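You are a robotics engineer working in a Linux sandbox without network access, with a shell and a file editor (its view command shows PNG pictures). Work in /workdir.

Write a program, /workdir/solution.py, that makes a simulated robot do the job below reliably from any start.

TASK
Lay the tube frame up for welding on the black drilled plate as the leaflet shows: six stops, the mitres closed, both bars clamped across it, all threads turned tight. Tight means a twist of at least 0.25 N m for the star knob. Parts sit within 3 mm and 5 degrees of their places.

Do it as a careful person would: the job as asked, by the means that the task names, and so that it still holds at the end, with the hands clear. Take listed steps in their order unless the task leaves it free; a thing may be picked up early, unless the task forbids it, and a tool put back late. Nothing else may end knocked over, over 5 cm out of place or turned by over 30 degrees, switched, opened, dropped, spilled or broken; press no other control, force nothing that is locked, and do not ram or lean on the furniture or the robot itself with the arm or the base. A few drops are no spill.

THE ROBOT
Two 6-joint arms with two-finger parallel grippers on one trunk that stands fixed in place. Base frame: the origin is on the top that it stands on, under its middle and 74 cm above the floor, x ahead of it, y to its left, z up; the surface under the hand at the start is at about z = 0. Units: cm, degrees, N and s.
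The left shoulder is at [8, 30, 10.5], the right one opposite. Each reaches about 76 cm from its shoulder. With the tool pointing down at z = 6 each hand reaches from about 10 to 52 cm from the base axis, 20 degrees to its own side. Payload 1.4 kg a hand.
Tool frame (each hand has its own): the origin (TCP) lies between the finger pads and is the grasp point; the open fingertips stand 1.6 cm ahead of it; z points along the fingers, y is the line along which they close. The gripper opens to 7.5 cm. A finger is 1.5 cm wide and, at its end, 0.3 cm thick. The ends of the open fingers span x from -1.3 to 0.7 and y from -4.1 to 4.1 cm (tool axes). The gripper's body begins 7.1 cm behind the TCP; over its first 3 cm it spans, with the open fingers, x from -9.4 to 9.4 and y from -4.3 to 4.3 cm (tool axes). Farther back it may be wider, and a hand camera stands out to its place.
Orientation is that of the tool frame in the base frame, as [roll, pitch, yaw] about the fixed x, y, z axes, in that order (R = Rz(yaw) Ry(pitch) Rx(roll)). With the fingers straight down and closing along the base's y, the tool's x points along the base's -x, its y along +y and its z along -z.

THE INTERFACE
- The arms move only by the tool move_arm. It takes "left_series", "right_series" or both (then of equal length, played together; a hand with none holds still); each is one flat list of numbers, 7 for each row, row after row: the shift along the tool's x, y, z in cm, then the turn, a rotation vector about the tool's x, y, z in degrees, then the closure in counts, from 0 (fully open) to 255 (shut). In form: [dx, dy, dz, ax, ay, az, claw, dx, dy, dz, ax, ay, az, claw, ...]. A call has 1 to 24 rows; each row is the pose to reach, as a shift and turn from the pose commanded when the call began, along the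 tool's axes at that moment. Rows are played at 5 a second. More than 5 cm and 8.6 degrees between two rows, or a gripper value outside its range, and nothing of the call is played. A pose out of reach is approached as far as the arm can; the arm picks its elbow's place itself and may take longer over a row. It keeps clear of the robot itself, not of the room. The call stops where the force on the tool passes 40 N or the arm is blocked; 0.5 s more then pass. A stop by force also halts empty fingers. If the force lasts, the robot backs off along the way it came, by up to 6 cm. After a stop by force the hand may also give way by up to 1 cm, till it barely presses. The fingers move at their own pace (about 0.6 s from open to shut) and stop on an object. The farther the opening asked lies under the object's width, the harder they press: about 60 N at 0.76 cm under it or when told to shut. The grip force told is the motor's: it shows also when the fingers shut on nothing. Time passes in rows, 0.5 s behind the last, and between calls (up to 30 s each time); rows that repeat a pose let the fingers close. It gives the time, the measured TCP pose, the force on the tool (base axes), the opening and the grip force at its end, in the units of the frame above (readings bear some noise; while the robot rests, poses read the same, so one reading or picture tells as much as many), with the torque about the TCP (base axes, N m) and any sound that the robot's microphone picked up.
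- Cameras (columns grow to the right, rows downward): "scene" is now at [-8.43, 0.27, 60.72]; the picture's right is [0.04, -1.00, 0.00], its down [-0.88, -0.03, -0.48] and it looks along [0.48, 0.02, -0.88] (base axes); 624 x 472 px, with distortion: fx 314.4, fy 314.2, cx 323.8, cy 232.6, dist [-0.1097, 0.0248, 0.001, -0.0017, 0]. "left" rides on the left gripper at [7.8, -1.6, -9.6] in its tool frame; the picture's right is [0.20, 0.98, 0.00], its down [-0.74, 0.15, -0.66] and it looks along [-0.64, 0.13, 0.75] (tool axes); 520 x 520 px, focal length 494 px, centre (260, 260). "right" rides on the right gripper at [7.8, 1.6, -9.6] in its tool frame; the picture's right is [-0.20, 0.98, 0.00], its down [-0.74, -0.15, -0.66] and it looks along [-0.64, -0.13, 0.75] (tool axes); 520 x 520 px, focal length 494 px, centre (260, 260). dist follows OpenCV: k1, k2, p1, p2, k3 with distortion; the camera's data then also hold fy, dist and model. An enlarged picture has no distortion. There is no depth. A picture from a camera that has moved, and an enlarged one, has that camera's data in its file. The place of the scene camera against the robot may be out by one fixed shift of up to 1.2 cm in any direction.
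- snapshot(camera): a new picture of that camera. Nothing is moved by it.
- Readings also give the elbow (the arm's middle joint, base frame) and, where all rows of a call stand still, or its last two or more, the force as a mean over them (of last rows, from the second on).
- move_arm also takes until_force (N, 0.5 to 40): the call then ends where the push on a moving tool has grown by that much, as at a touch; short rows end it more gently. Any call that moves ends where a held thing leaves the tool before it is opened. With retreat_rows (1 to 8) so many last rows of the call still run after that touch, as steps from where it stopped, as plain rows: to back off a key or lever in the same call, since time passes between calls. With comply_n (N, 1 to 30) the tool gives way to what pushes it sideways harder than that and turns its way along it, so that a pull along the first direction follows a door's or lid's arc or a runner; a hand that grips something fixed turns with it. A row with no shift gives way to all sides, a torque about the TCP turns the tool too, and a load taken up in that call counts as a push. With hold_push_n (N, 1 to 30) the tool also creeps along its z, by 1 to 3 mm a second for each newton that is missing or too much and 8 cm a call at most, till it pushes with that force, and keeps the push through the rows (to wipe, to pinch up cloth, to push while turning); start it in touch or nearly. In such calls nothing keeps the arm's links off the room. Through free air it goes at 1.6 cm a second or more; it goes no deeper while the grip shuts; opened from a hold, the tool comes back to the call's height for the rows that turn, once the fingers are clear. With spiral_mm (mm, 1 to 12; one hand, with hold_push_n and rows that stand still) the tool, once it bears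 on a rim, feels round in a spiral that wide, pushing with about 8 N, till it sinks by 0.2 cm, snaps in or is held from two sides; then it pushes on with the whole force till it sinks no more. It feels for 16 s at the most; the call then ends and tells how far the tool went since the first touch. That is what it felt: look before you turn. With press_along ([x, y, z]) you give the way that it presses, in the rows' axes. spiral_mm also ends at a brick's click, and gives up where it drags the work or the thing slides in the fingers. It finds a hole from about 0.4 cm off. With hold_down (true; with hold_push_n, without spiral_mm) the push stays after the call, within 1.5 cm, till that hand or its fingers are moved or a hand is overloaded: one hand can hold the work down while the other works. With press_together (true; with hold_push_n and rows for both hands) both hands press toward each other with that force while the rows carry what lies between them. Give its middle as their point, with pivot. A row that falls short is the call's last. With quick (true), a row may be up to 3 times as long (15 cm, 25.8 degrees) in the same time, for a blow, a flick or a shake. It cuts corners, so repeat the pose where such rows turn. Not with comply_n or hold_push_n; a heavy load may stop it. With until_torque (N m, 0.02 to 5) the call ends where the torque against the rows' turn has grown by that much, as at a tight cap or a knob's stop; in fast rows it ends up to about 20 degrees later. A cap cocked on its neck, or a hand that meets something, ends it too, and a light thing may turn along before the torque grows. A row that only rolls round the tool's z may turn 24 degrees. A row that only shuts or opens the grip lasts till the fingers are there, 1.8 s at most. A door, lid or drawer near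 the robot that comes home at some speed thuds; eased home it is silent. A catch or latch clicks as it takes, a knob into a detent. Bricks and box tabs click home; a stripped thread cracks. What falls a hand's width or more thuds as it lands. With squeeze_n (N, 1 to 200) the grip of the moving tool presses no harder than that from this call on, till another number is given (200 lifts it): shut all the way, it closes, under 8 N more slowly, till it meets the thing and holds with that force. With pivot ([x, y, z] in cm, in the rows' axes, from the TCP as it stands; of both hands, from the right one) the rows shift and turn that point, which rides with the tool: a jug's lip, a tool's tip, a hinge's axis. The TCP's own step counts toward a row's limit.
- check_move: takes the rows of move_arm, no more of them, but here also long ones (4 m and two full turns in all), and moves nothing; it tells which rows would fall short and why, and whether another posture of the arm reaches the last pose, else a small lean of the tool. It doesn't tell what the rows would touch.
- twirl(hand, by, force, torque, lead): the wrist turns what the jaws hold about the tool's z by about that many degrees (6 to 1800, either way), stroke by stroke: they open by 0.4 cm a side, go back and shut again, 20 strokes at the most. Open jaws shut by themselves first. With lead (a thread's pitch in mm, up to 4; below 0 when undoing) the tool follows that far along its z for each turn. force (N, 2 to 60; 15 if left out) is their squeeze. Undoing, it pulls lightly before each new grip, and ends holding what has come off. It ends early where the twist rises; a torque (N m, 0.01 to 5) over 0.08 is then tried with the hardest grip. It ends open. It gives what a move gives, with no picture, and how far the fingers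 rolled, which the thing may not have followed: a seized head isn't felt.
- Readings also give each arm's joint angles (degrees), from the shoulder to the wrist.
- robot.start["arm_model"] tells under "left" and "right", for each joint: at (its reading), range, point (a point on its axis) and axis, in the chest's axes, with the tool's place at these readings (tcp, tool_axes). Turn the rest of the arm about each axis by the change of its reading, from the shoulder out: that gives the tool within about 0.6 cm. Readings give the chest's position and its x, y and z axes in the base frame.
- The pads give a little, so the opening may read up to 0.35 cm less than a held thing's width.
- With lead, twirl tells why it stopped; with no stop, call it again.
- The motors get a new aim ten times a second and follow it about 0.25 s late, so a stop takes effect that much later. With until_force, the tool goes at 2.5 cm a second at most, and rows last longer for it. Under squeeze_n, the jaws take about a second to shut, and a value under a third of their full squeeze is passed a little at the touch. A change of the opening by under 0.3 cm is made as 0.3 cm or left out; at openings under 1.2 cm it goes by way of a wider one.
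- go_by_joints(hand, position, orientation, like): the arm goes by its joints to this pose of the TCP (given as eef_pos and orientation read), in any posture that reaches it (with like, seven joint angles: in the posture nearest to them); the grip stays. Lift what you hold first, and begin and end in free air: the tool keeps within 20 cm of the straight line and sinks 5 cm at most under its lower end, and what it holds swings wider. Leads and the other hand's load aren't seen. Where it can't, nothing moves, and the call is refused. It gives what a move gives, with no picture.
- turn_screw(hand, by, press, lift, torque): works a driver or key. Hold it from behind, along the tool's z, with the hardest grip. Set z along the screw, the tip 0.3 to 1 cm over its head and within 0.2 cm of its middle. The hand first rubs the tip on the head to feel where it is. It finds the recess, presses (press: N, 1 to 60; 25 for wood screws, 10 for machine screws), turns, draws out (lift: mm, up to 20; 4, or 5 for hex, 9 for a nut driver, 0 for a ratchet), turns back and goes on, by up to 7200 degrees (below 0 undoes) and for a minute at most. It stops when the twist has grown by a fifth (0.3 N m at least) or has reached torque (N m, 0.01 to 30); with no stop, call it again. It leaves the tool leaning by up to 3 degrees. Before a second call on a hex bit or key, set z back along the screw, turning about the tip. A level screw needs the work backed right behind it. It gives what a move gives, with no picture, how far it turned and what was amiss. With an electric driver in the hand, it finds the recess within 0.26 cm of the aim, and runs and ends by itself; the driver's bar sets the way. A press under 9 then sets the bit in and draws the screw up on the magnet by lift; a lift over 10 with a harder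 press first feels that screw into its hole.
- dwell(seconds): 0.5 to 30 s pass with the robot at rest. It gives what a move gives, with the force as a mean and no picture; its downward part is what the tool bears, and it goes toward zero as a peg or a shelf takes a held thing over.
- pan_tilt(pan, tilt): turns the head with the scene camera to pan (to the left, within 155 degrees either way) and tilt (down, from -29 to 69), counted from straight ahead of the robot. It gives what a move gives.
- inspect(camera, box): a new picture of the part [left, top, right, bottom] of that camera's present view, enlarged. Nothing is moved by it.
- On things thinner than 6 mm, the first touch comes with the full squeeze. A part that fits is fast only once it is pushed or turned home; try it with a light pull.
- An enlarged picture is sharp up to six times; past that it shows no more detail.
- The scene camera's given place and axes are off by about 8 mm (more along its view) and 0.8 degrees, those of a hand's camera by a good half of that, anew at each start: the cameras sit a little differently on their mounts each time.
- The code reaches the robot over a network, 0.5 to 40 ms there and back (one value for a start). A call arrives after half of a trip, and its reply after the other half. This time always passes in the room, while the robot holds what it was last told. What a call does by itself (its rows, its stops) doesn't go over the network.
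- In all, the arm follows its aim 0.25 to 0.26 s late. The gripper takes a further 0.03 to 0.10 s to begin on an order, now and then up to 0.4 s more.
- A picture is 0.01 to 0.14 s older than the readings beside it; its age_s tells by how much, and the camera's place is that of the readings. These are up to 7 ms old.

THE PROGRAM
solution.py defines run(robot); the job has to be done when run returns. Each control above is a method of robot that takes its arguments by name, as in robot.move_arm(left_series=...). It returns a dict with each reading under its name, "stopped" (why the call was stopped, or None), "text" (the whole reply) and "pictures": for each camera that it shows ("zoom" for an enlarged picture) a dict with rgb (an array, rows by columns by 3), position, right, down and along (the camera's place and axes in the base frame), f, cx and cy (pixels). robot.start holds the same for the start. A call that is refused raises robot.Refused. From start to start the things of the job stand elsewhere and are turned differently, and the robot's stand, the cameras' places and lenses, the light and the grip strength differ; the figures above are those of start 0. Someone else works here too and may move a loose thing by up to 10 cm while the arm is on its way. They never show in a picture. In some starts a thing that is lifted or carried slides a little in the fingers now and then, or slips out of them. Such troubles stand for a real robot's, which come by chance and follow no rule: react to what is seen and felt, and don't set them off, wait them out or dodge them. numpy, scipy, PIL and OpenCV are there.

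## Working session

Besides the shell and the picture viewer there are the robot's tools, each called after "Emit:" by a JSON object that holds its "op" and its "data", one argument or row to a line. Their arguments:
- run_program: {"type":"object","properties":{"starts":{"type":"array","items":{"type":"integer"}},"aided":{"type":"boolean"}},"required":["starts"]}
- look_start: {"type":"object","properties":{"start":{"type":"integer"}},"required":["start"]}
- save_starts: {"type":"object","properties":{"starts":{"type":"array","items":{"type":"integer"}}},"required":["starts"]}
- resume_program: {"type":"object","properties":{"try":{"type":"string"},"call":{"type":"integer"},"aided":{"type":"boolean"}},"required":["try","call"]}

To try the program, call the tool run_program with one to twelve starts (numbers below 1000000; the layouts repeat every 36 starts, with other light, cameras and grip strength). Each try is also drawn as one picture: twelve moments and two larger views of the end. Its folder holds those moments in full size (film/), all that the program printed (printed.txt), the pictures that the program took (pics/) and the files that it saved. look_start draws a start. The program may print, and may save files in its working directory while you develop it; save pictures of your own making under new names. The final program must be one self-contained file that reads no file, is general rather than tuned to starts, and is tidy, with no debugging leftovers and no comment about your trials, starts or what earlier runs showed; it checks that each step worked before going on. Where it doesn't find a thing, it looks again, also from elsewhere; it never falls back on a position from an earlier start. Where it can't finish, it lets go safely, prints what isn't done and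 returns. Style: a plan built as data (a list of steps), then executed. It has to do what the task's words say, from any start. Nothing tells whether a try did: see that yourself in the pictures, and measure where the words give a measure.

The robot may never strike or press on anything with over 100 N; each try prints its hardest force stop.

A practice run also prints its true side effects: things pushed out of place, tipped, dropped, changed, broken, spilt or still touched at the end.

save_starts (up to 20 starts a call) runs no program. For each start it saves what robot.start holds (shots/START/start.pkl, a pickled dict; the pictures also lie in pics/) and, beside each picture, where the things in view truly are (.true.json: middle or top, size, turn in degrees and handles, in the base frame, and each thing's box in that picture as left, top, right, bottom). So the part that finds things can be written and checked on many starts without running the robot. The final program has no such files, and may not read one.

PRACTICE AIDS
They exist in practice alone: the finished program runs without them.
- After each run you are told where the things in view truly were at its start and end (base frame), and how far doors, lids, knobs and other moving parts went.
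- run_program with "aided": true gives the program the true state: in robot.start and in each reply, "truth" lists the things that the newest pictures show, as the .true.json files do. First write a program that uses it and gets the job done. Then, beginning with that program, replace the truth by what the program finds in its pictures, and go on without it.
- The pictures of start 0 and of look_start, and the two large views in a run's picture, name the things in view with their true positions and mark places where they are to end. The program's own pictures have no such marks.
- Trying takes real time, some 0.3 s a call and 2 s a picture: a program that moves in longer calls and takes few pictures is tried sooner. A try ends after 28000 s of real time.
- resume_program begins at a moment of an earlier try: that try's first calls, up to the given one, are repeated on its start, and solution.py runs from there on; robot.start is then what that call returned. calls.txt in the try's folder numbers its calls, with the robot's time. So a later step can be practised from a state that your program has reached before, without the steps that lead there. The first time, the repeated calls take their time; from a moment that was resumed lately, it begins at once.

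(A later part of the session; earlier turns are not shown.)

View /tmp/m0.png

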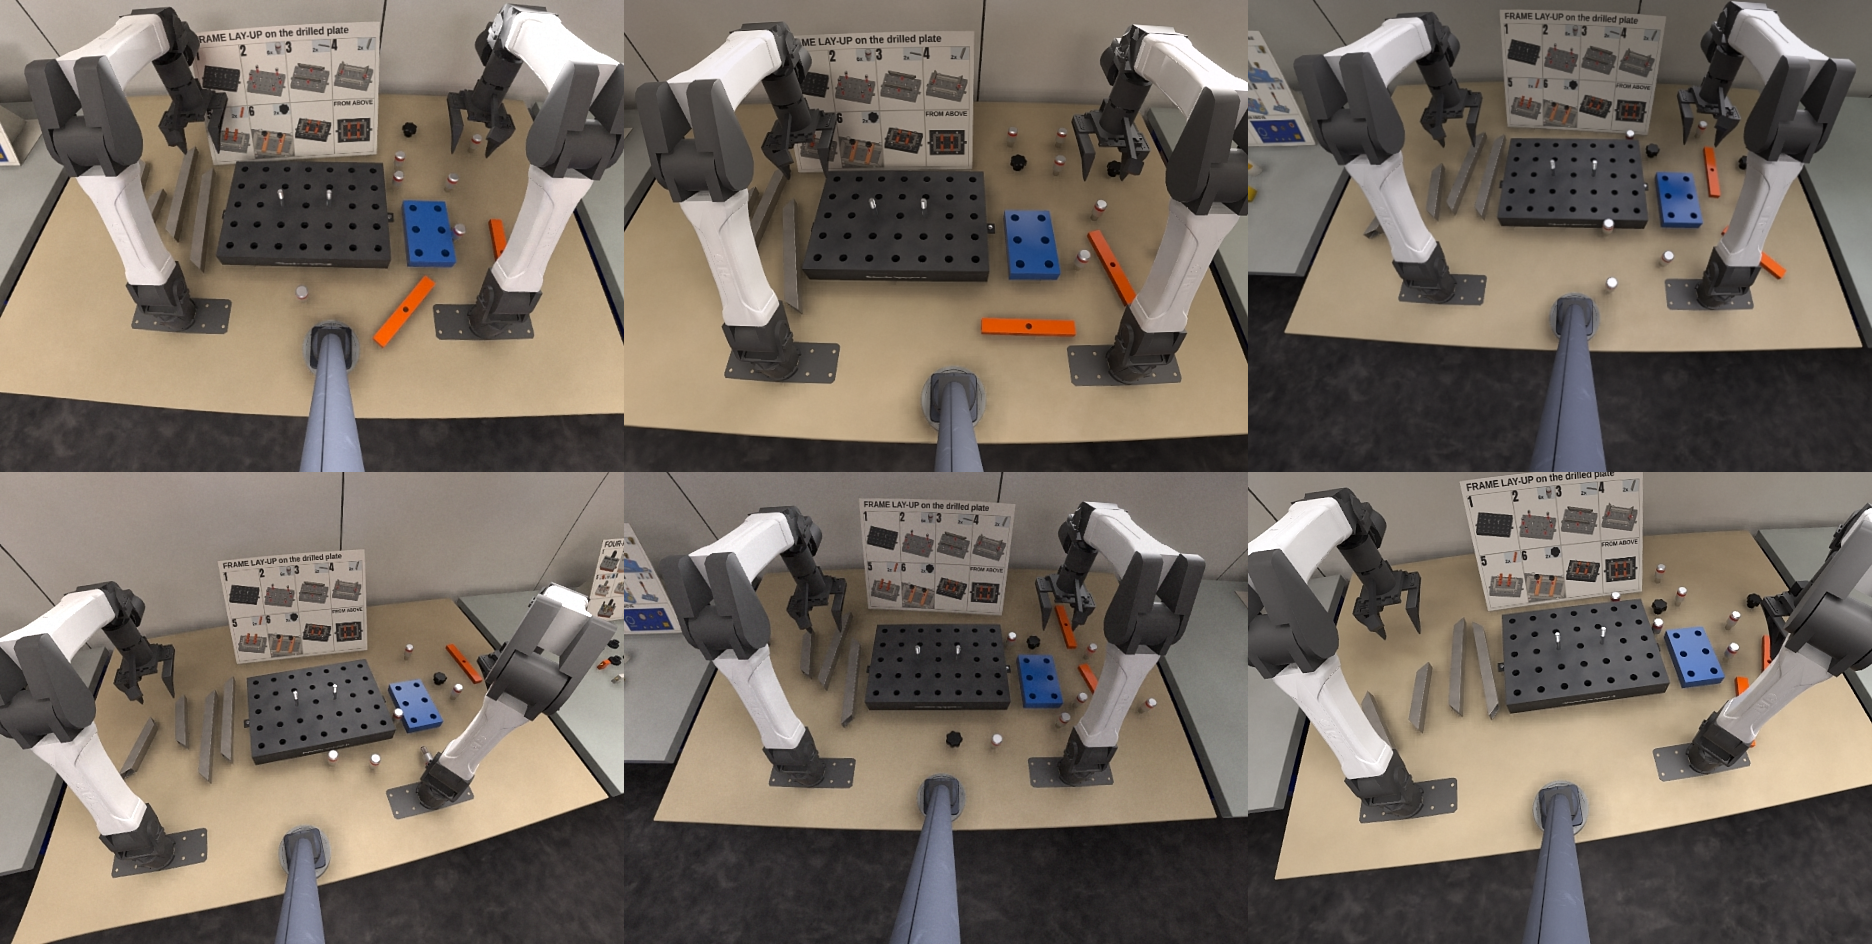

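View /tmp/m1.png

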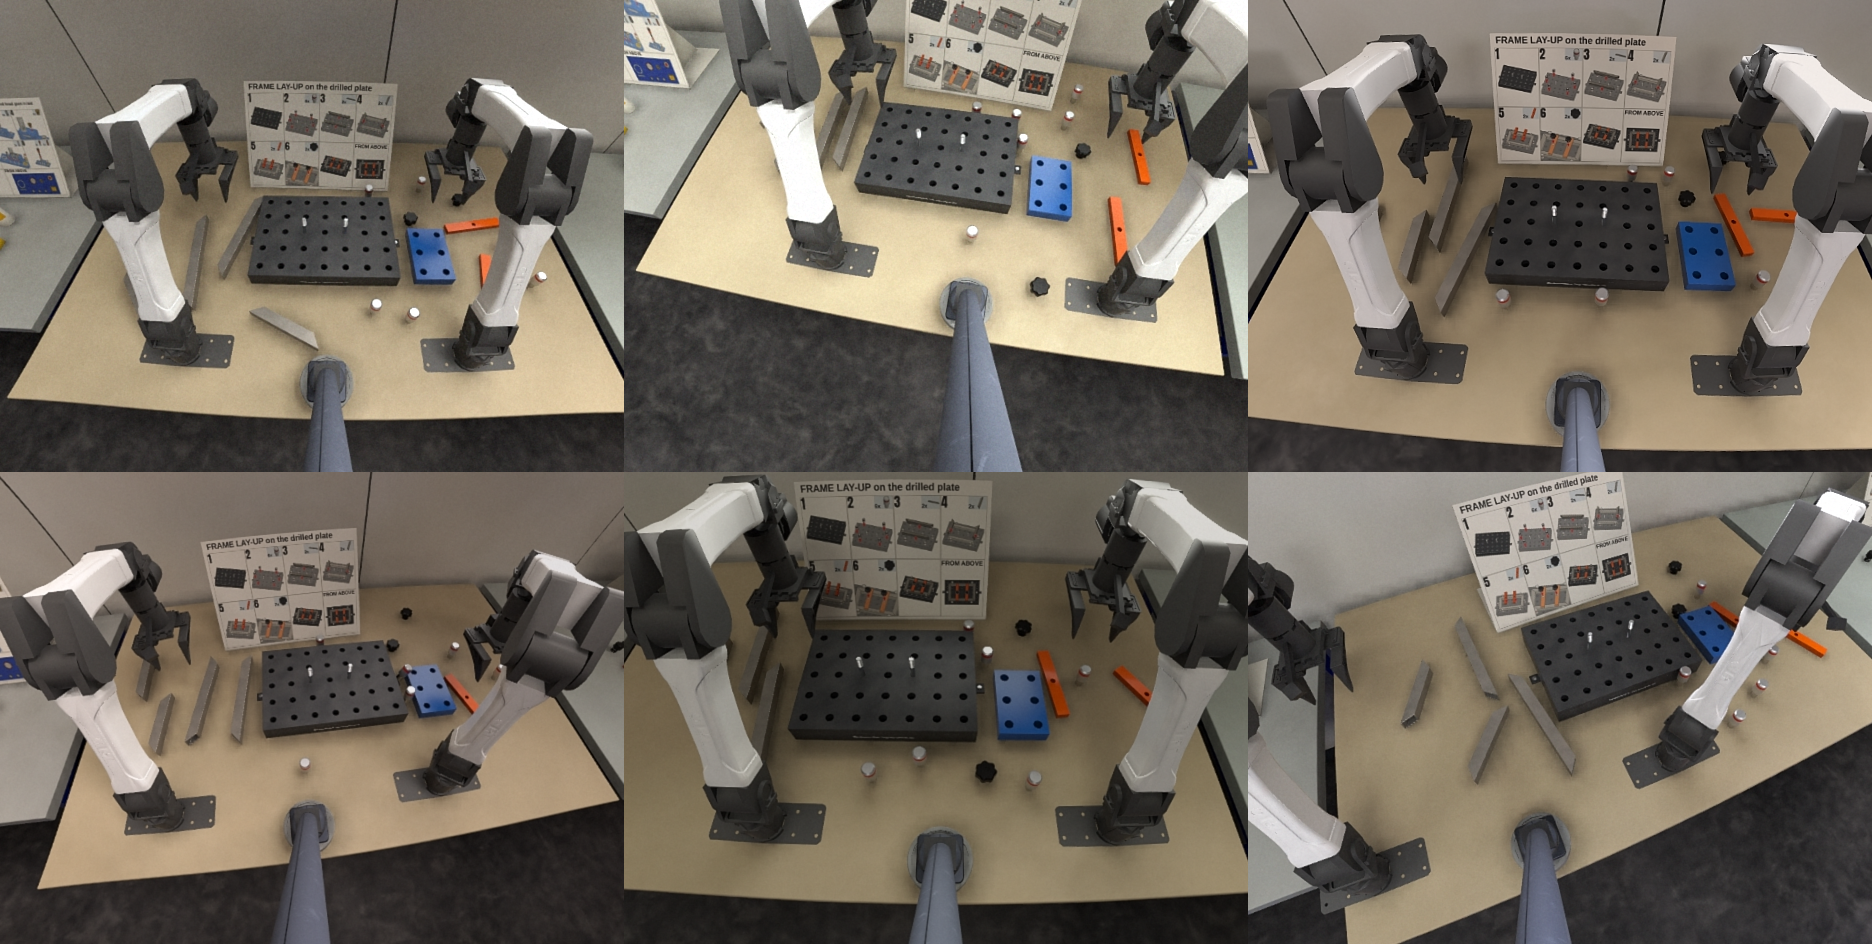

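View /tmp/m2.png

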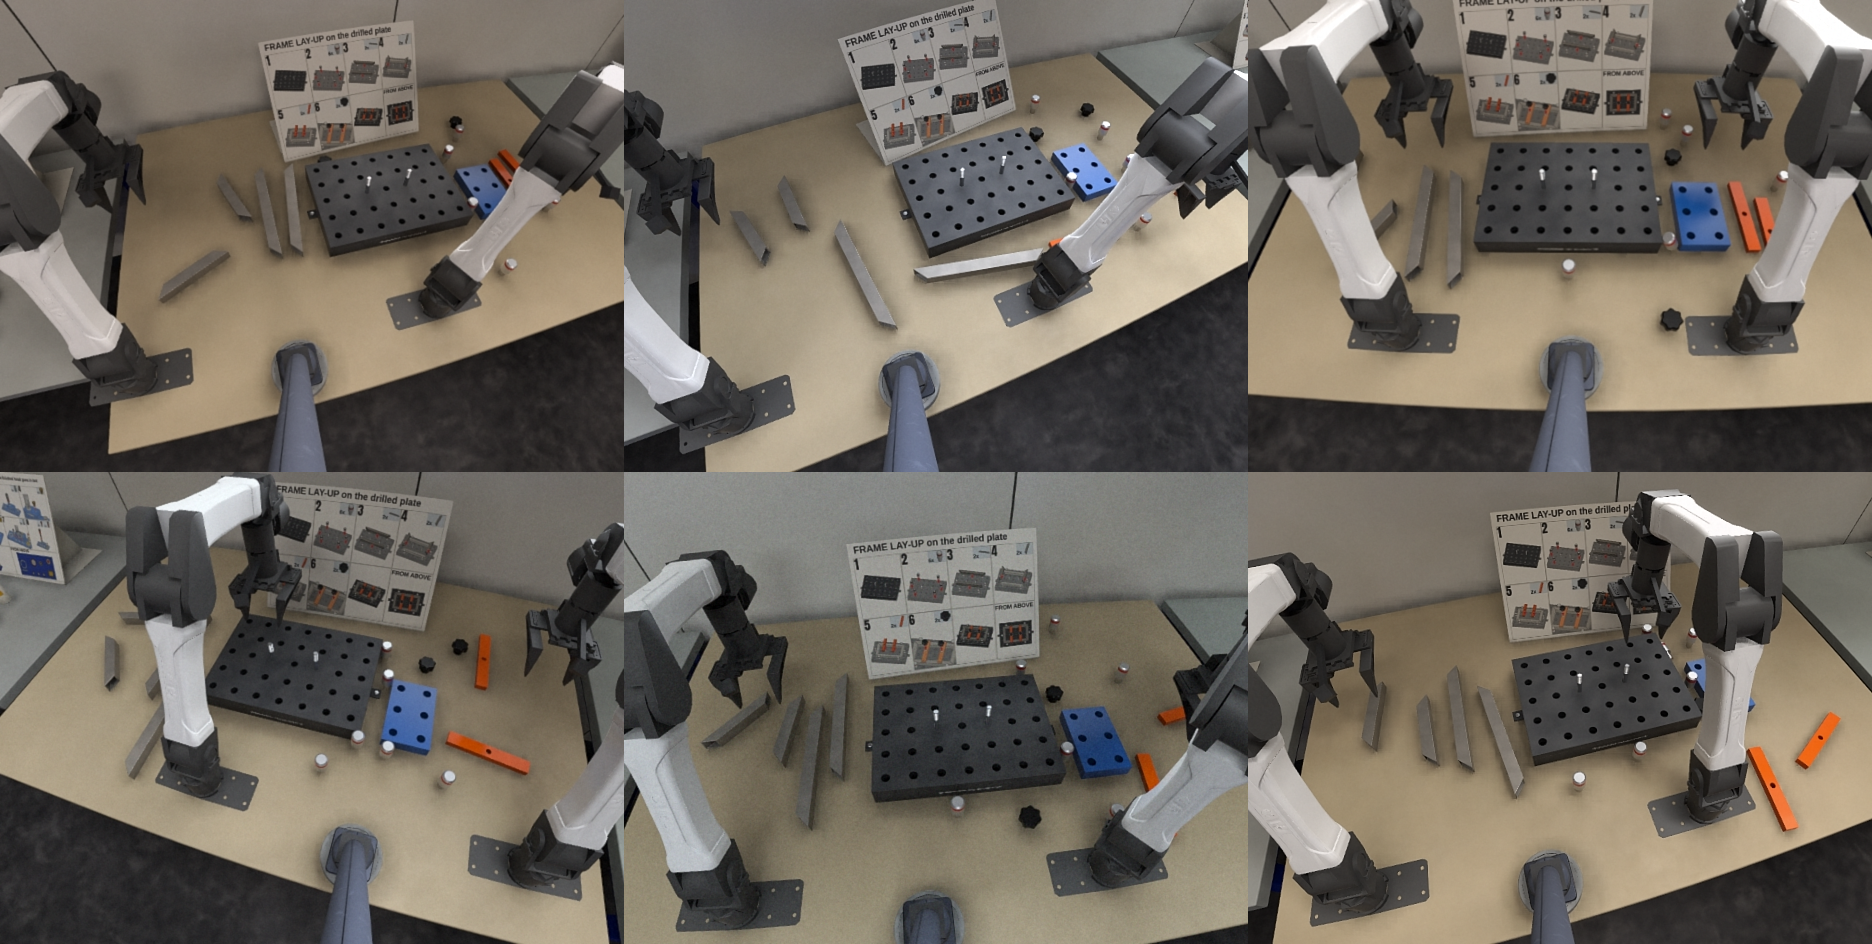

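```bash
mkdir -p /workdir/dev; cd /workdir/dev; cat > kin0.py <<'E'
import numpy as np, pickle
from scipy.spatial.transform import Rotation as Rot
np.set_printoptions(precision=3,suppress=True,linewidth=160)
for s in (0,3,13):
    d=pickle.load(open(f'../shots/{s}/start.pkl','rb'))
    for side in ('left','right'):
        m=d['arm_model'][side]
        at=np.array(m['at']);P=np.array(m['point']);A=np.array(m['axis'])
        ref=np.array([0,0,0,90,90,90,0.])
        T=np.eye(4); pts=[];axs=[]
        for i in range(7):
            pts.append(T[:3,:3]@P[i]+T[:3,3]);axs.append(T[:3,:3]@A[i])
            if i==2: continue
            R=Rot.from_rotvec(A[i]/np.linalg.norm(A[i])*np.radians(ref[i]-at[i])).as_matrix()
            M=np.eye(4);M[:3,:3]=R;M[:3,3]=P[i]-R@P[i];T=T@M
        print(s,side,m['range']);print(np.c_[pts,axs]);print(T[:3,:3]@m['tcp']+T[:3,3]);print(T[:3,:3]@np.array(m['tool_axes']).T)
print(d.keys()); print(d['pictures']['left'].keys())
E
python3 kin0.py; python3 -c "
import cv2,scipy,numpy;print(cv2.__version__,scipy.__version__,numpy.__version__)
import matplotlib"; python3 -c "import torch"; python3 -c "import numba"; free -g; which gcc
```

```text
0 left [[-148.0, 173.0], [-88.0, 118.0], [0.0, 0.0], [2.0, 175.0], [-88.0, 88.0], [2.0, 178.0], [-118.0, 118.0]]
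[[ 6.    30.    -4.09   0.     0.    -1.   ]
 [ 8.    29.995  0.     0.     1.     0.   ]
 [ 8.    29.995  0.     0.     0.     0.   ]
 [ 8.001 29.998 26.401  0.     1.     0.   ]
 [32.503 29.993 32.408  0.     1.     0.   ]
 [36.453 30.001 25.001  1.    -0.     0.   ]
 [32.499 29.996 21.476  0.     0.     1.   ]]
[28.096 30.     8.37 ]
[[-1.  0. -0.]
 [ 0.  1. -0.]
 [-0. -0. -1.]]
0 right [[-148.0, 173.0], [-88.0, 118.0], [0.0, 0.0], [2.0, 175.0], [-88.0, 88.0], [2.0, 178.0], [-118.0, 118.0]]
[[  6.    -30.     -4.09    0.      0.      1.   ]
 [  8.    -29.995   0.      0.      1.      0.   ]
 [  8.    -29.995   0.      0.      0.      0.   ]
 [  8.003 -30.002  26.404   0.      1.     -0.   ]
 [ 32.496 -30.001  32.4     0.      1.     -0.   ]
 [ 36.444 -29.999  24.998  -1.      0.      0.   ]
 [ 32.502 -30.006  21.467  -0.      0.     -1.   ]]
[ 28.093 -30.004   8.371]
[[-1. -0. -0.]
 [-0.  1.  0.]
 [ 0.  0. -1.]]
3 left [[-148.0, 173.0], [-88.0, 118.0], [0.0, 0.0], [2.0, 175.0], [-88.0, 88.0], [2.0, 178.0], [-118.0, 118.0]]
[[ 6.    30.    -4.09   0.     0.    -1.   ]
 [ 8.    29.997 -0.     0.     1.     0.   ]
 [ 8.    29.997 -0.     0.     0.     0.   ]
 [ 8.001 30.002 26.401  0.     1.    -0.   ]
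 [32.5   29.993 32.408  0.     1.    -0.   ]
 [36.452 29.994 25.002  1.    -0.    -0.   ]
 [32.495 29.999 21.473 -0.     0.     1.   ]]
[28.102 29.998  8.376]
[[-1.  0.  0.]
 [ 0.  1. -0.]
 [-0. -0. -1.]]
3 right [[-148.0, 173.0], [-88.0, 118.0], [0.0, 0.0], [2.0, 175.0], [-88.0, 88.0], [2.0, 178.0], [-118.0, 118.0]]
[[  6.    -30.     -4.09    0.      0.      1.   ]
 [  8.002 -30.002   0.      0.      1.      0.   ]
 [  8.002 -30.002   0.      0.      0.      0.   ]
 [  7.998 -30.002  26.4     0.      1.     -0.   ]
 [ 32.491 -30.     32.408   0.      1.     -0.   ]
 [ 36.448 -30.005  25.002  -1.      0.     -0.   ]
 [ 32.496 -30.006  21.477   0.     -0.     -1.   ]]
[ 28.105 -30.008   8.377]
[[-1.  0.  0.]
 [ 0.  1. -0.]
 [-0. -0. -1.]]
13 left [[-148.0, 173.0], [-88.0, 118.0], [0.0, 0.0], [2.0, 175.0], [-88.0, 88.0], [2.0, 178.0], [-118.0, 118.0]]
[[ 6.    30.    -4.09   0.     0.    -1.   ]
 [ 8.    29.994 -0.    -0.     1.     0.   ]
 [ 8.    29.994 -0.     0.     0.     0.   ]
 [ 8.002 30.    26.401 -0.     1.    -0.   ]
 [32.493 30.002 32.411 -0.     1.     0.   ]
 [36.446 29.998 25.01   1.     0.     0.   ]
 [32.499 30.002 21.479 -0.     0.     1.   ]]
[28.098 30.003  8.381]
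[[-1.  0.  0.]
 [ 0.  1. -0.]
 [-0. -0. -1.]]
13 right [[-148.0, 173.0], [-88.0, 118.0], [0.0, 0.0], [2.0, 175.0], [-88.0, 88.0], [2.0, 178.0], [-118.0, 118.0]]
[[  6.    -30.     -4.09    0.      0.      1.   ]
 [  8.003 -30.001   0.     -0.      1.      0.   ]
 [  8.003 -30.001   0.      0.      0.      0.   ]
 [  8.001 -29.994  26.401  -0.      1.      0.   ]
 [ 32.502 -29.998  32.407  -0.      1.      0.   ]
 [ 36.45  -30.002  25.011  -1.     -0.     -0.   ]
 [ 32.503 -29.995  21.476   0.     -0.     -1.   ]]
[ 28.098 -29.996   8.371]
[[-1. -0.  0.]
 [-0.  1. -0.]
 [-0. -0. -1.]]
dict_keys(['stopped', 'text', 't', 'left_eef_pos', 'left_orientation', 'left_force', 'left_moment', 'left_opening', 'left_grasp_force', 'left_joint angles', 'left_elbow', 'right_eef_pos', 'right_orientation', 'right_force', 'right_moment', 'right_opening', 'right_grasp_force', 'right_joint angles', 'right_elbow', 'chest position', 'chest axes', 'head pan, tilt', 'pictures', 'arm_model'])
dict_keys(['position', 'right', 'down', 'along', 'f', 'cx', 'cy', 'age_s', 'rgb'])
4.12.0 1.16.1 2.3.5
               total        used        free      shared  buff/cache   available
Mem:               3           0           3           0           0           3
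Swap:              0           0           0Traceback (most recent call last):
  File "<string>", line 3, in <module>
    import matplotlib
ModuleNotFoundError: No module named 'matplotlib'
Traceback (most recent call last):
  File "<string>", line 1, in <module>
    import torch
ModuleNotFoundError: No module named 'torch'
Traceback (most recent call last):
  File "<string>", line 1, in <module>
    import numba
ModuleNotFoundError: No module named 'numba'
which: no gcc in (/usr/local/sbin:/usr/local/bin:/usr/sbin:/usr/bin:/sbin:/bin)
```

```bash
cd /workdir; cat > solution.py <<'E'
import time, numpy as np
def show(tag,r,t0):
    print(tag,'real %.2f'%(time.time()-t0),list(r.get('pictures',{})),[k for k in r if k not in ('pictures',)]); print(r['text'])
def run(robot):
    t0=time.time(); r=robot.move_arm(right_series=[0,0,-2,0,0,0,0, 0,0,-4,0,0,0,0]); show('move',r,t0)
    t0=time.time(); r=robot.move_arm(right_series=[0,0,0,0,0,0,255]); show('close',r,t0)
    t0=time.time(); r=robot.snapshot(camera='right'); show('snap',r,t0)
    t0=time.time(); r=robot.snapshot(camera='scene'); show('snap',r,t0)
    t0=time.time(); r=robot.dwell(seconds=0.5); show('dwell',r,t0)
    t0=time.time(); r=robot.check_move(right_series=[0,0,-20,0,0,0,255]); show('check',r,t0)
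    t0=time.time(); r=robot.check_move(right_series=[0,0,0,0,0,130,255]); show('check',r,t0)
    t0=time.time(); r=robot.check_move(right_series=[30,0,8,0,0,0,255]); show('check',r,t0)
    t0=time.time(); r=robot.pan_tilt(pan=-25,tilt=50); show('pan',r,t0)
    t0=time.time(); r=robot.go_by_joints(hand='right',position=[30,-5,14],orientation=[180,0,-135]); show('gbj',r,t0)
    t0=time.time(); r=robot.pan_tilt(pan=0,tilt=50); show('pan',r,t0)
    r=robot.inspect(camera='scene',box=[240,100,440,300])
    r=robot.snapshot(camera='right')
    t0=time.time(); r=robot.go_by_joints(hand='right',position=[30,-5,14],orientation=[180,0,-45]); show('gbj',r,t0)
    r=robot.inspect(camera='scene',box=[240,100,440,300])
    r=robot.move_arm(right_series=[0,0,0,0,0,0,0])
    r=robot.inspect(camera='scene',box=[240,100,440,300])
    r=robot.snapshot(camera='right')
E
```

```text
(no output)
```

Emit:
{"op": "run_program", "data": {
  "starts": [0],
  "aided": true
}}

```text
start 0: the program ran to its end; ended at 10 s after 18 calls; force stops 0; side effects: none; picture: runs/003_start0/film.png
truly, at the start (base frame, cm): stop pin middle [38.0, -14.8, 2.7], turned -18.0 degrees; stop pin middle [37.7, -27.5, 2.7], turned 29.0 degrees; stop pin middle [10.0, 5.7, 2.7], turned 88.0 degrees; stop pin middle [50.9, -36.3, 2.7], turned 85.0 degrees; stop pin middle [44.1, -15.7, 2.7], turned 89.0 degrees; stop pin middle [24.1, -26.5, 2.7], turned 148.0 degrees; long mitred tube middle [28.3, 29.7, 1.3], turned 6.0 degrees; long mitred tube middle [35.4, 36.6, 1.3], turned 4.0 degrees; short mitred tube middle [26.8, 42.9, 1.3], turned -4.0 degrees; short mitred tube middle [36.9, 48.9, 1.3], turned -175.0 degrees; orange clamp bar middle [8.0, -14.3, 0.7], turned -132.0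 degrees; orange clamp bar middle [20.6, -36.7, 0.7], turned -94.0 degrees; star knob middle [56.4, -20.0, 1.5], turned 64.0 degrees; frame leaflet middle [55.9, 11.0, 13.3], turned -84.0 degrees
truly, at the end (base frame, cm): stop pin middle [38.0, -14.8, 2.7], turned -18.0 degrees; stop pin middle [37.7, -27.5, 2.7], turned 29.0 degrees; stop pin middle [10.0, 5.7, 2.7], turned 88.0 degrees; stop pin middle [44.1, -15.7, 2.7], turned 89.0 degrees; stop pin middle [24.1, -26.5, 2.7], turned 148.0 degrees; long mitred tube middle [28.3, 29.7, 1.3], turned 6.0 degrees; long mitred tube middle [35.4, 36.6, 1.3], turned 4.0 degrees; short mitred tube middle [26.8, 42.9, 1.3], turned -4.0 degrees; short mitred tube middle [36.9, 48.9, 1.3], turned -175.0 degrees; orange clamp bar middle [8.0, -14.3, 0.7], turned -132.0 degrees; orange clamp bar middle [20.6, -36.7, 0.7], turned -94.0 degrees; star knob middle [56.4, -20.0, 1.5], turned 64.0 degrees; frame leaflet middle [55.9, 11.0, 13.3], turned -84.0 degrees
]
right_orientation: [179.6, 0.0, -134.8]
right_force: [1.9, 1.5, 0.5]
right_moment: [0.04, 0.0, -0.02]
right_opening: 0.0
right_grasp_force: 40.9
right_joint angles: [46.0, 28.1, 0.0, 66.6, 85.3, 89.6, 0.8]
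right_elbow: [15.99, -19.61, 33.8]
chest position: [-0.0, 0.0, 10.5]
chest axes: [[1.0, 0.0, 0.0], [0.0, 1.0, 0.0], [0.0, 0.0, 1.0]]
head pan, tilt: [-25.0, 50.1]
pan real 0.78 [] ['stopped', 'text', 't', 'left_eef_pos', 'left_orientation', 'left_force', 'left_moment', 'left_opening', 'left_grasp_force', 'left_joint angles', 'left_elbow', 'right_eef_pos', 'right_orientation', 'right_force', 'right_moment', 'right_opening', 'right_grasp_force', 'right_joint angles', 'right_elbow', 'chest position', 'chest axes', 'head pan, tilt', 'truth']
t: 7.1
left_eef_pos: [39.65, 29.58, 11.58]
left_orientation: [-179.6, -1.1, 180.0]
left_force: [0.3, 0.0, -0.4]
left_moment: [-0.01, -0.04, 0.01]
left_opening: 7.5
left_grasp_force: 0.1
left_joint angles: [0.5, 25.3, 0.0, 75.8, 79.9, 89.6, 0.5]
left_elbow: [19.29, 29.91, 34.42]
right_eef_pos: [30.1, -4.7, 13.72]
right_orientation: [179.5, 0.0, -134.7]
right_force: [2.7, 0.9, 0.8]
right_moment: [0.06, 0.0, 0.01]
right_opening: 0.0
right_grasp_force: 40.2
right_joint angles: [46.1, 28.1, 0.0, 66.6, 85.3, 89.5, 0.8]
right_elbow: [15.99, -19.61, 33.8]
chest position: [-0.0, 0.0, 10.5]
chest axes: [[1.0, 0.0, 0.0], [0.0, 1.0, 0.0], [0.0, 0.0, 1.0]]
head pan, tilt: [-0.1, 50.1]
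gbj real 1.30 [] ['stopped', 'text', 't', 'left_eef_pos', 'left_orientation', 'left_force', 'left_moment', 'left_opening', 'left_grasp_force', 'left_joint angles', 'left_elbow', 'right_eef_pos', 'right_orientation', 'right_force', 'right_moment', 'right_opening', 'right_grasp_force', 'right_joint angles', 'right_elbow', 'chest position', 'chest axes', 'head pan, tilt', 'truth']
t: 8.3
left_eef_pos: [39.65, 29.58, 11.58]
left_orientation: [-179.6, -1.1, 180.0]
left_force: [0.8, -0.5, -0.3]
left_moment: [-0.03, 0.0, 0.01]
left_opening: 7.5
left_grasp_force: 0.0
left_joint angles: [0.4, 25.3, 0.0, 75.8, 79.9, 89.6, 0.5]
left_elbow: [19.29, 29.91, 34.42]
right_eef_pos: [30.14, -5.04, 13.71]
right_orientation: [179.4, 0.1, -45.3]
right_force: [2.7, 3.1, 0.0]
right_moment: [-0.03, 0.02, -0.05]
right_opening: 0.0
right_grasp_force: 40.5
right_joint angles: [53.1, 18.1, 0.0, 80.7, 81.7, 89.8, -81.6]
right_elbow: [12.09, -21.8, 35.62]
chest position: [-0.0, 0.0, 10.5]
chest axes: [[1.0, 0.0, 0.0], [0.0, 1.0, 0.0], [0.0, 0.0, 1.0]]
head pan, tilt: [-0.1, 50.1]
```

```bash
cd /workdir; cat runs/002*/printed.txt | grep -v '^left_\|^chest'; cat runs/002*/calls.txt; ls runs/002*/pics
```

```text
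cat: 'runs/002*/printed.txt': No such file or directory
cat: 'runs/002*/calls.txt': No such file or directory
ls: cannot access 'runs/002*/pics': No such file or directory
```

```bash
cd /workdir; ls runs; cat runs/003*/printed.txt | grep -v '^left_\|^chest\|elbow\|head pan' | sed "s/\['stopped'.*//" | head -90; cat runs/003*/calls.txt; ls runs/003*/pics; cat > dev/mont.py <<'E'
import sys
from PIL import Image, ImageDraw
out=sys.argv[1]; cols=int(sys.argv[2]); fs=sys.argv[3:]
sc=1
if fs[0].startswith('x'): sc=float(fs[0][1:]); fs=fs[1:]
ims=[Image.open(f).convert('RGB') for f in fs]
ims=[i.resize((int(i.width*sc),int(i.height*sc)),Image.LANCZOS) for i in ims]
w=max(i.width for i in ims);h=max(i.height for i in ims)
M=Image.new('RGB',(w*cols,h*((len(ims)+cols-1)//cols)))
for k,(i,f) in enumerate(zip(ims,fs)):
    ImageDraw.Draw(i).text((3,3),f.split('/')[-1][:-4],fill=(255,255,0))
    M.paste(i,(w*(k%cols),h*(k//cols)))
M.save(out)
E
python3 dev/mont.py /tmp/m.png 3 $(ls runs/003*/pics/*.png | grep -v 000_)
```

```text
001_start0
003_start0
t: 1.1
right_eef_pos: [39.78, -29.71, 14.84]
right_orientation: [179.5, -0.6, -179.1]
right_force: [0.6, 1.0, 0.1]
right_moment: [0.03, 0.02, -0.03]
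right_opening: 7.5
right_grasp_force: 0.1
right_joint angles: [0.3, 26.2, 0.0, 67.1, 87.4, 89.6, -0.5]
right hand out of reach, approached as far as the arm can: row 2 (row 2: joint 4 at its end (1 is at the shoulder); short by 1.5 cm and 0.0 degrees)
right joints allow a turn about the tool's z of: [120.0, -120.0]
t: 2.2
right_eef_pos: [39.76, -29.68, 14.83]
right_orientation: [179.5, -0.7, -179.1]
right_force: [-1.3, -0.9, -0.5]
right_mean force: [-1.86, -0.02, -0.28]
right_moment: [-0.01, -0.01, 0.01]
right_opening: 0.0
right_grasp_force: 40.5
right_joint angles: [0.4, 26.2, 0.0, 67.1, 87.5, 89.6, -0.5]
right joints allow a turn about the tool's z of: [120.0, -120.0]
snap real 0.99 ['right'] 
taken
snap real 1.20 ['scene'] 
taken
t: 3.2
right_eef_pos: [39.76, -29.68, 14.83]
right_orientation: [179.5, -0.7, -179.1]
right_force: [-1.2, 0.0, -0.5]
right_mean force: [-1.24, -0.02, -0.31]
right_moment: [-0.02, -0.01, 0.01]
right_opening: 0.0
right_grasp_force: 40.8
right_joint angles: [0.4, 26.2, 0.0, 67.1, 87.5, 89.6, -0.5]
check real 0.17 [] 
right hand would fall short: row 1 (row 1: joint 4 at its end (1 is at the shoulder); short by 19.9 cm and 0.0 degrees; no clear posture reaches the last pose from here)
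check real 0.15 [] 
right hand would fall short: row 1 (row 1: joint 6 at its end (1 is at the shoulder); short by 0.1 cm and 5.0 degrees; no clear posture reaches the last pose from here; it does with the tool turned by [15.0, 2.0, 0.0] degrees about the base axes)
check real 0.19 [] 
right hand would fall short: row 1 (row 1: the arm would meet the robot's body; short by 8.1 cm and 0.0 degrees; no clear posture reaches the last pose from here)
t: 4.6
right_eef_pos: [39.77, -29.69, 14.83]
right_orientation: [179.5, -0.7, -179.1]
right_force: [-1.5, 0.8, -0.4]
right_moment: [0.0, 0.01, 0.0]
right_opening: 0.0
right_grasp_force: 40.4
right_joint angles: [0.4, 26.2, 0.0, 67.0, 87.5, 89.6, -0.5]
t: 5.8
right_eef_pos: [30.13, -4.73, 13.71]
right_orientation: [179.6, 0.0, -134.8]
right_force: [1.9, 1.5, 0.5]
right_moment: [0.04, 0.0, -0.02]
right_opening: 0.0
right_grasp_force: 40.9
right_joint angles: [46.0, 28.1, 0.0, 66.6, 85.3, 89.6, 0.8]
t: 7.1
right_eef_pos: [30.1, -4.7, 13.72]
right_orientation: [179.5, 0.0, -134.7]
right_force: [2.7, 0.9, 0.8]
right_moment: [0.06, 0.0, 0.01]
right_opening: 0.0
right_grasp_force: 40.2
right_joint angles: [46.1, 28.1, 0.0, 66.6, 85.3, 89.5, 0.8]
t: 8.3
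right_eef_pos: [30.14, -5.04, 13.71]
right_orientation: [179.4, 0.1, -45.3]
right_force: [2.7, 3.1, 0.0]
right_moment: [-0.03, 0.02, -0.05]
right_opening: 0.0
right_grasp_force: 40.5
right_joint angles: [53.1, 18.1, 0.0, 80.7, 81.7, 89.8, -81.6]
1 1.1 s move_arm
2 2.2 s move_arm
3 2.2 s snapshot
4 2.2 s snapshot
5 3.2 s dwell
6 3.2 s check_move
7 3.2 s check_move
8 3.2 s check_move
9 4.6 s pan_tilt
10 5.8 s go_by_joints
11 7.1 s pan_tilt
12 7.1 s inspect
13 7.1 s snapshot
14 8.3 s go_by_joints
15 8.3 s inspect
16 9.5 s move_arm
17 9.5 s inspect
18 9.5 s snapshot
000_left.json
000_left.png
000_right.json
000_right.png
000_scene.json
000_scene.png
003_right.json
003_right.png
004_scene.json
004_scene.png
012_zoom.json
012_zoom.png
013_right.json
013_right.png
016_zoom.json
016_zoom.png
018_zoom.json
018_zoom.png
019_right.json
019_right.png
```

View /tmp/m.png

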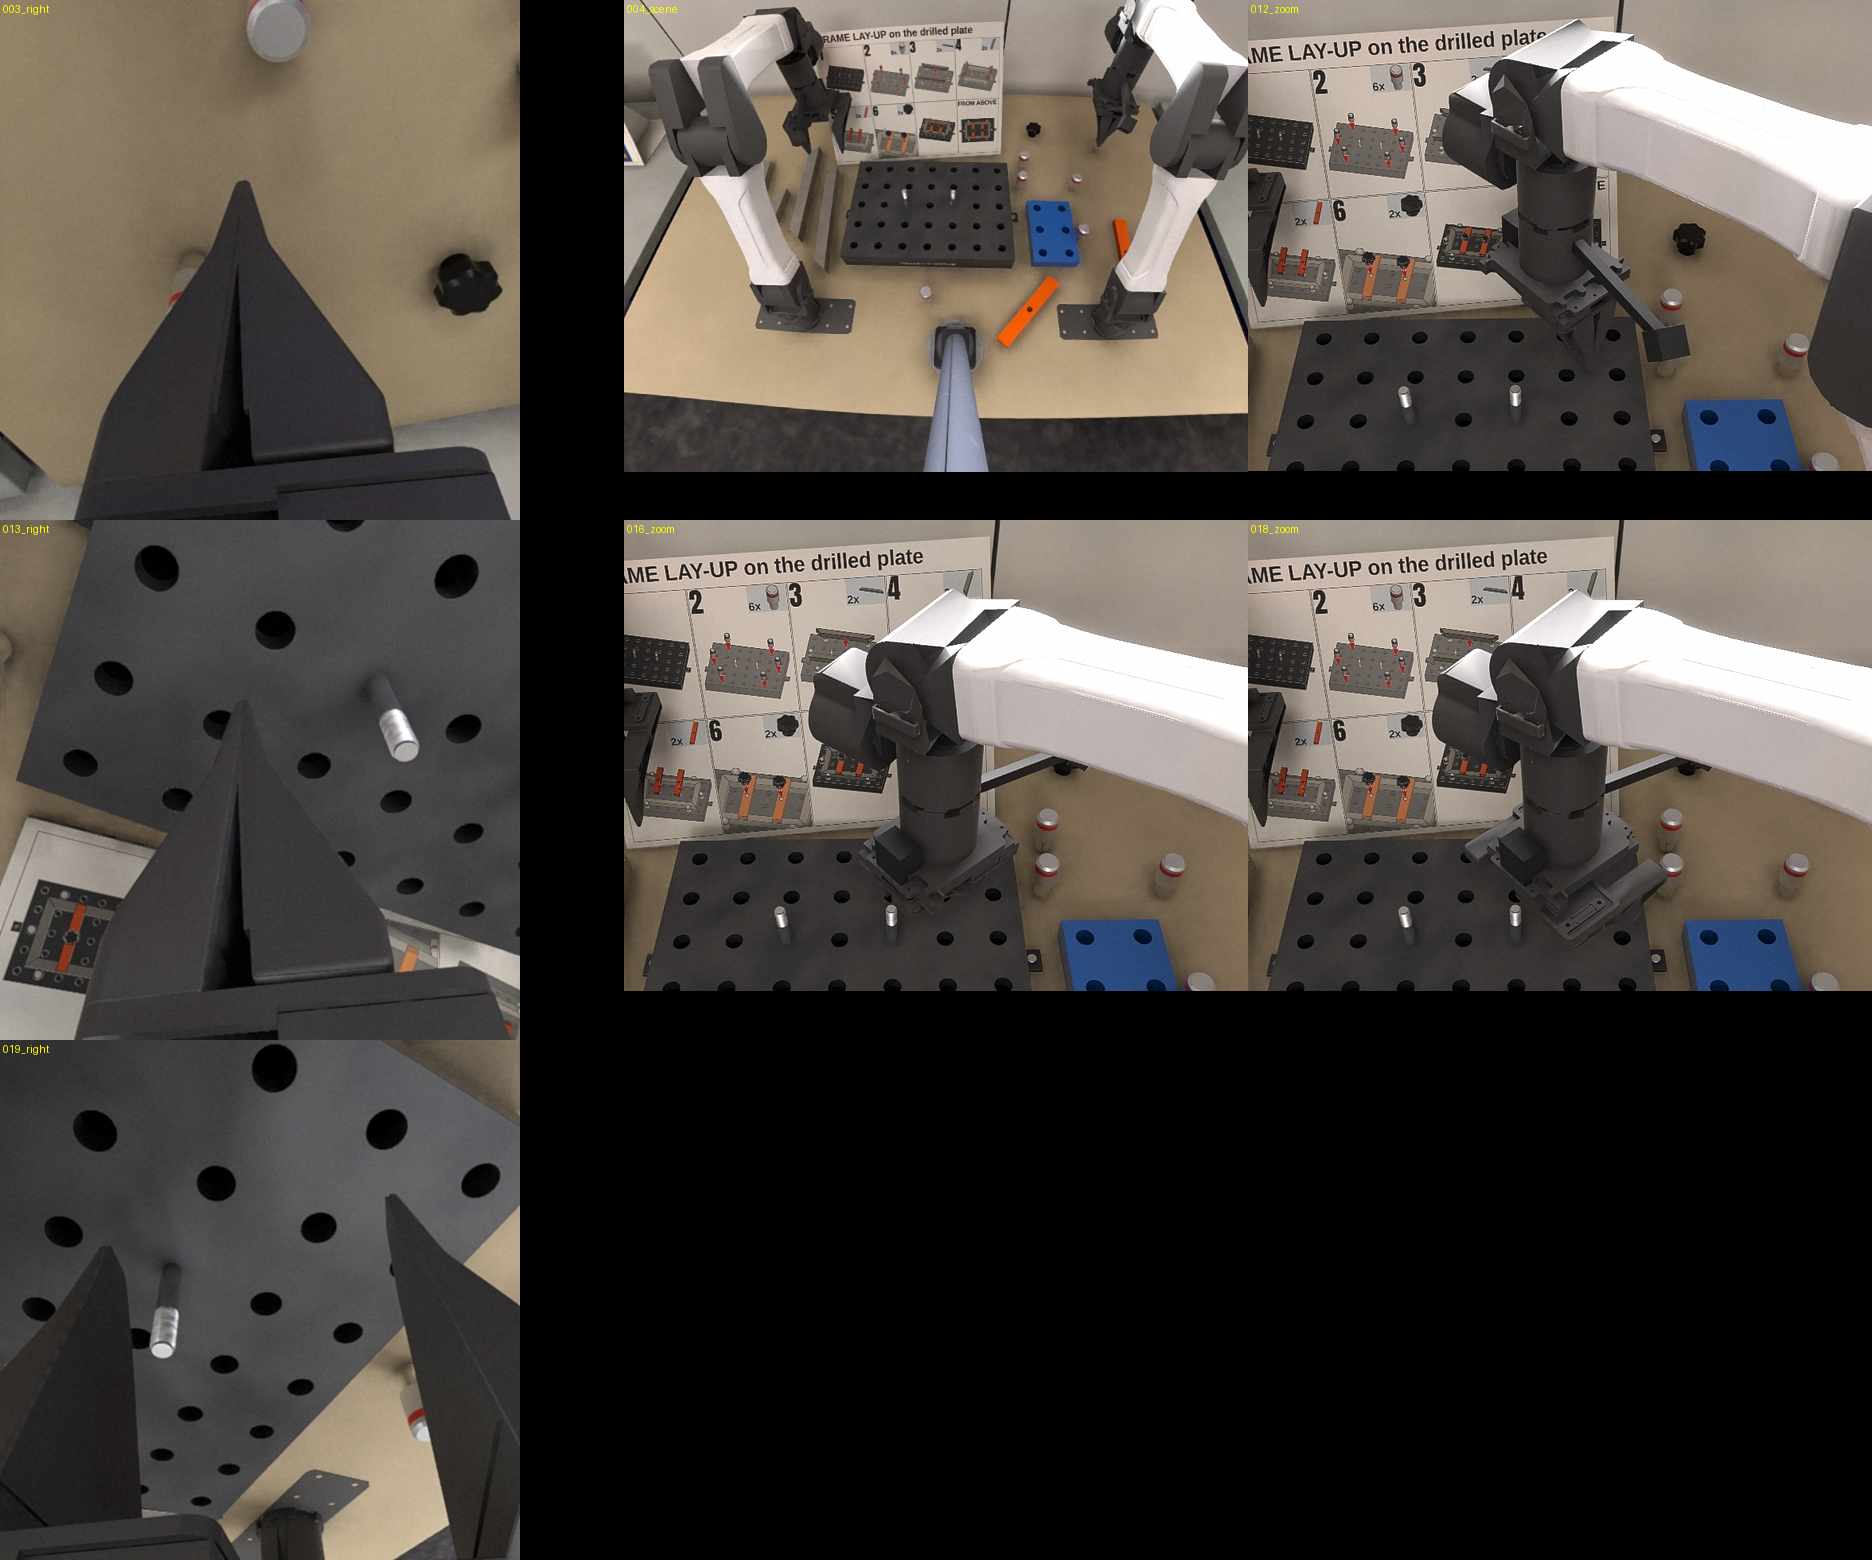

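```bash
cd /workdir/dev; cat > util.py <<'E'
import numpy as np, json, cv2, pickle, glob
from PIL import Image
np.set_printoptions(precision=3,suppress=True,linewidth=170)
def load(p):
    p=p[:-4] if p.endswith('.png') else p
    d=json.load(open(p+'.json')); d={k:(np.array(v) if isinstance(v,list) else v) for k,v in d.items()}
    d['rgb']=np.array(Image.open(p+'.png').convert('RGB')); return d
def save(a,p='/tmp/m.png',s=1):
    im=Image.fromarray(np.clip(a,0,255).astype(np.uint8))
    if s!=1: im=im.resize((int(im.width*s),int(im.height*s)),Image.BICUBIC)
    im.save(p)
def tile(ims,cols):
    h=max(i.shape[0] for i in ims);w=max(i.shape[1] for i in ims)
    M=np.zeros((h*((len(ims)+cols-1)//cols),w*cols,3),np.uint8)
    for k,i in enumerate(ims):
        if i.ndim==2:i=np.dstack([i]*3)
        M[h*(k//cols):h*(k//cols)+i.shape[0],w*(k%cols):w*(k%cols)+i.shape[1]]=np.clip(i,0,255)
    return M
E
python3 - <<'E'
from util import *
p=load('../runs/001_start0/pics/006_zoom.png')
R=np.array([p['right'],p['down'],p['along']]).T
def ray(u,v): return R@np.array([(u-p['cx'])/p['f'],(v-p['cy'])/p['f'],1])
def hit(u,v,z): d=ray(u,v); return p['position']+d*(z-p['position'][2])/d[2]
for z in (4,5,6):
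    print(z,[hit(*uv,z) for uv in ((117,70),(534,76),(69,318),(549,328),(317,189))],[hit(*uv,z) for uv in ((89,44),(568,51),(24,354),(592,366))])
print(hit(43,381,0),hit(586,393,0))
for z in (9,10,11,12): print(z,hit(233,143,z),hit(391,145,z))
a=p['rgb'].astype(float)
b=load('../runs/003_start0/pics/019_right.png')['rgb'].astype(float)
save(tile([255*(a/255)**.5,255*(b/255)**.5],2),s=1.6)
E
```

```text
4 [array([38.763, 20.469,  4.   ]), array([39.304, -9.421,  4.   ]), array([18.911, 20.329,  4.   ]), array([19.311, -9.573,  4.   ]), array([29.088,  5.474,  4.   ])] [array([41.107, 22.893,  4.   ]), array([ 41.718, -11.979,   4.   ]), array([16.367, 22.64 ,  4.   ]), array([ 16.836, -12.071,   4.   ])]
5 [array([37.931, 20.113,  5.   ]), array([38.463, -9.25 ,  5.   ]), array([18.429, 19.976,  5.   ]), array([18.822, -9.4  ,  5.   ]), array([28.427,  5.383,  5.   ])] [array([40.234, 22.494,  5.   ]), array([ 40.834, -11.763,   5.   ]), array([15.93 , 22.245,  5.   ]), array([ 16.39 , -11.853,   5.   ])]
6 [array([37.099, 19.757,  6.   ]), array([37.621, -9.08 ,  6.   ]), array([17.947, 19.622,  6.   ]), array([18.333, -9.226,  6.   ]), array([27.765,  5.291,  6.   ])] [array([39.361, 22.096,  6.   ]), array([ 39.95 , -11.547,   6.   ]), array([15.493, 21.851,  6.   ]), array([ 15.945, -11.635,   6.   ])]
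[16.264 22.604  0.   ] [ 16.711 -12.43    0.   ]
9 [29.031 10.496  9.   ] [29.239  0.595  9.   ]
10 [28.307 10.298 10.   ] [28.511  0.589 10.   ]
11 [27.583 10.101 11.   ] [27.783  0.582 11.   ]
12 [26.858  9.903 12.   ] [27.054  0.576 12.   ]
```

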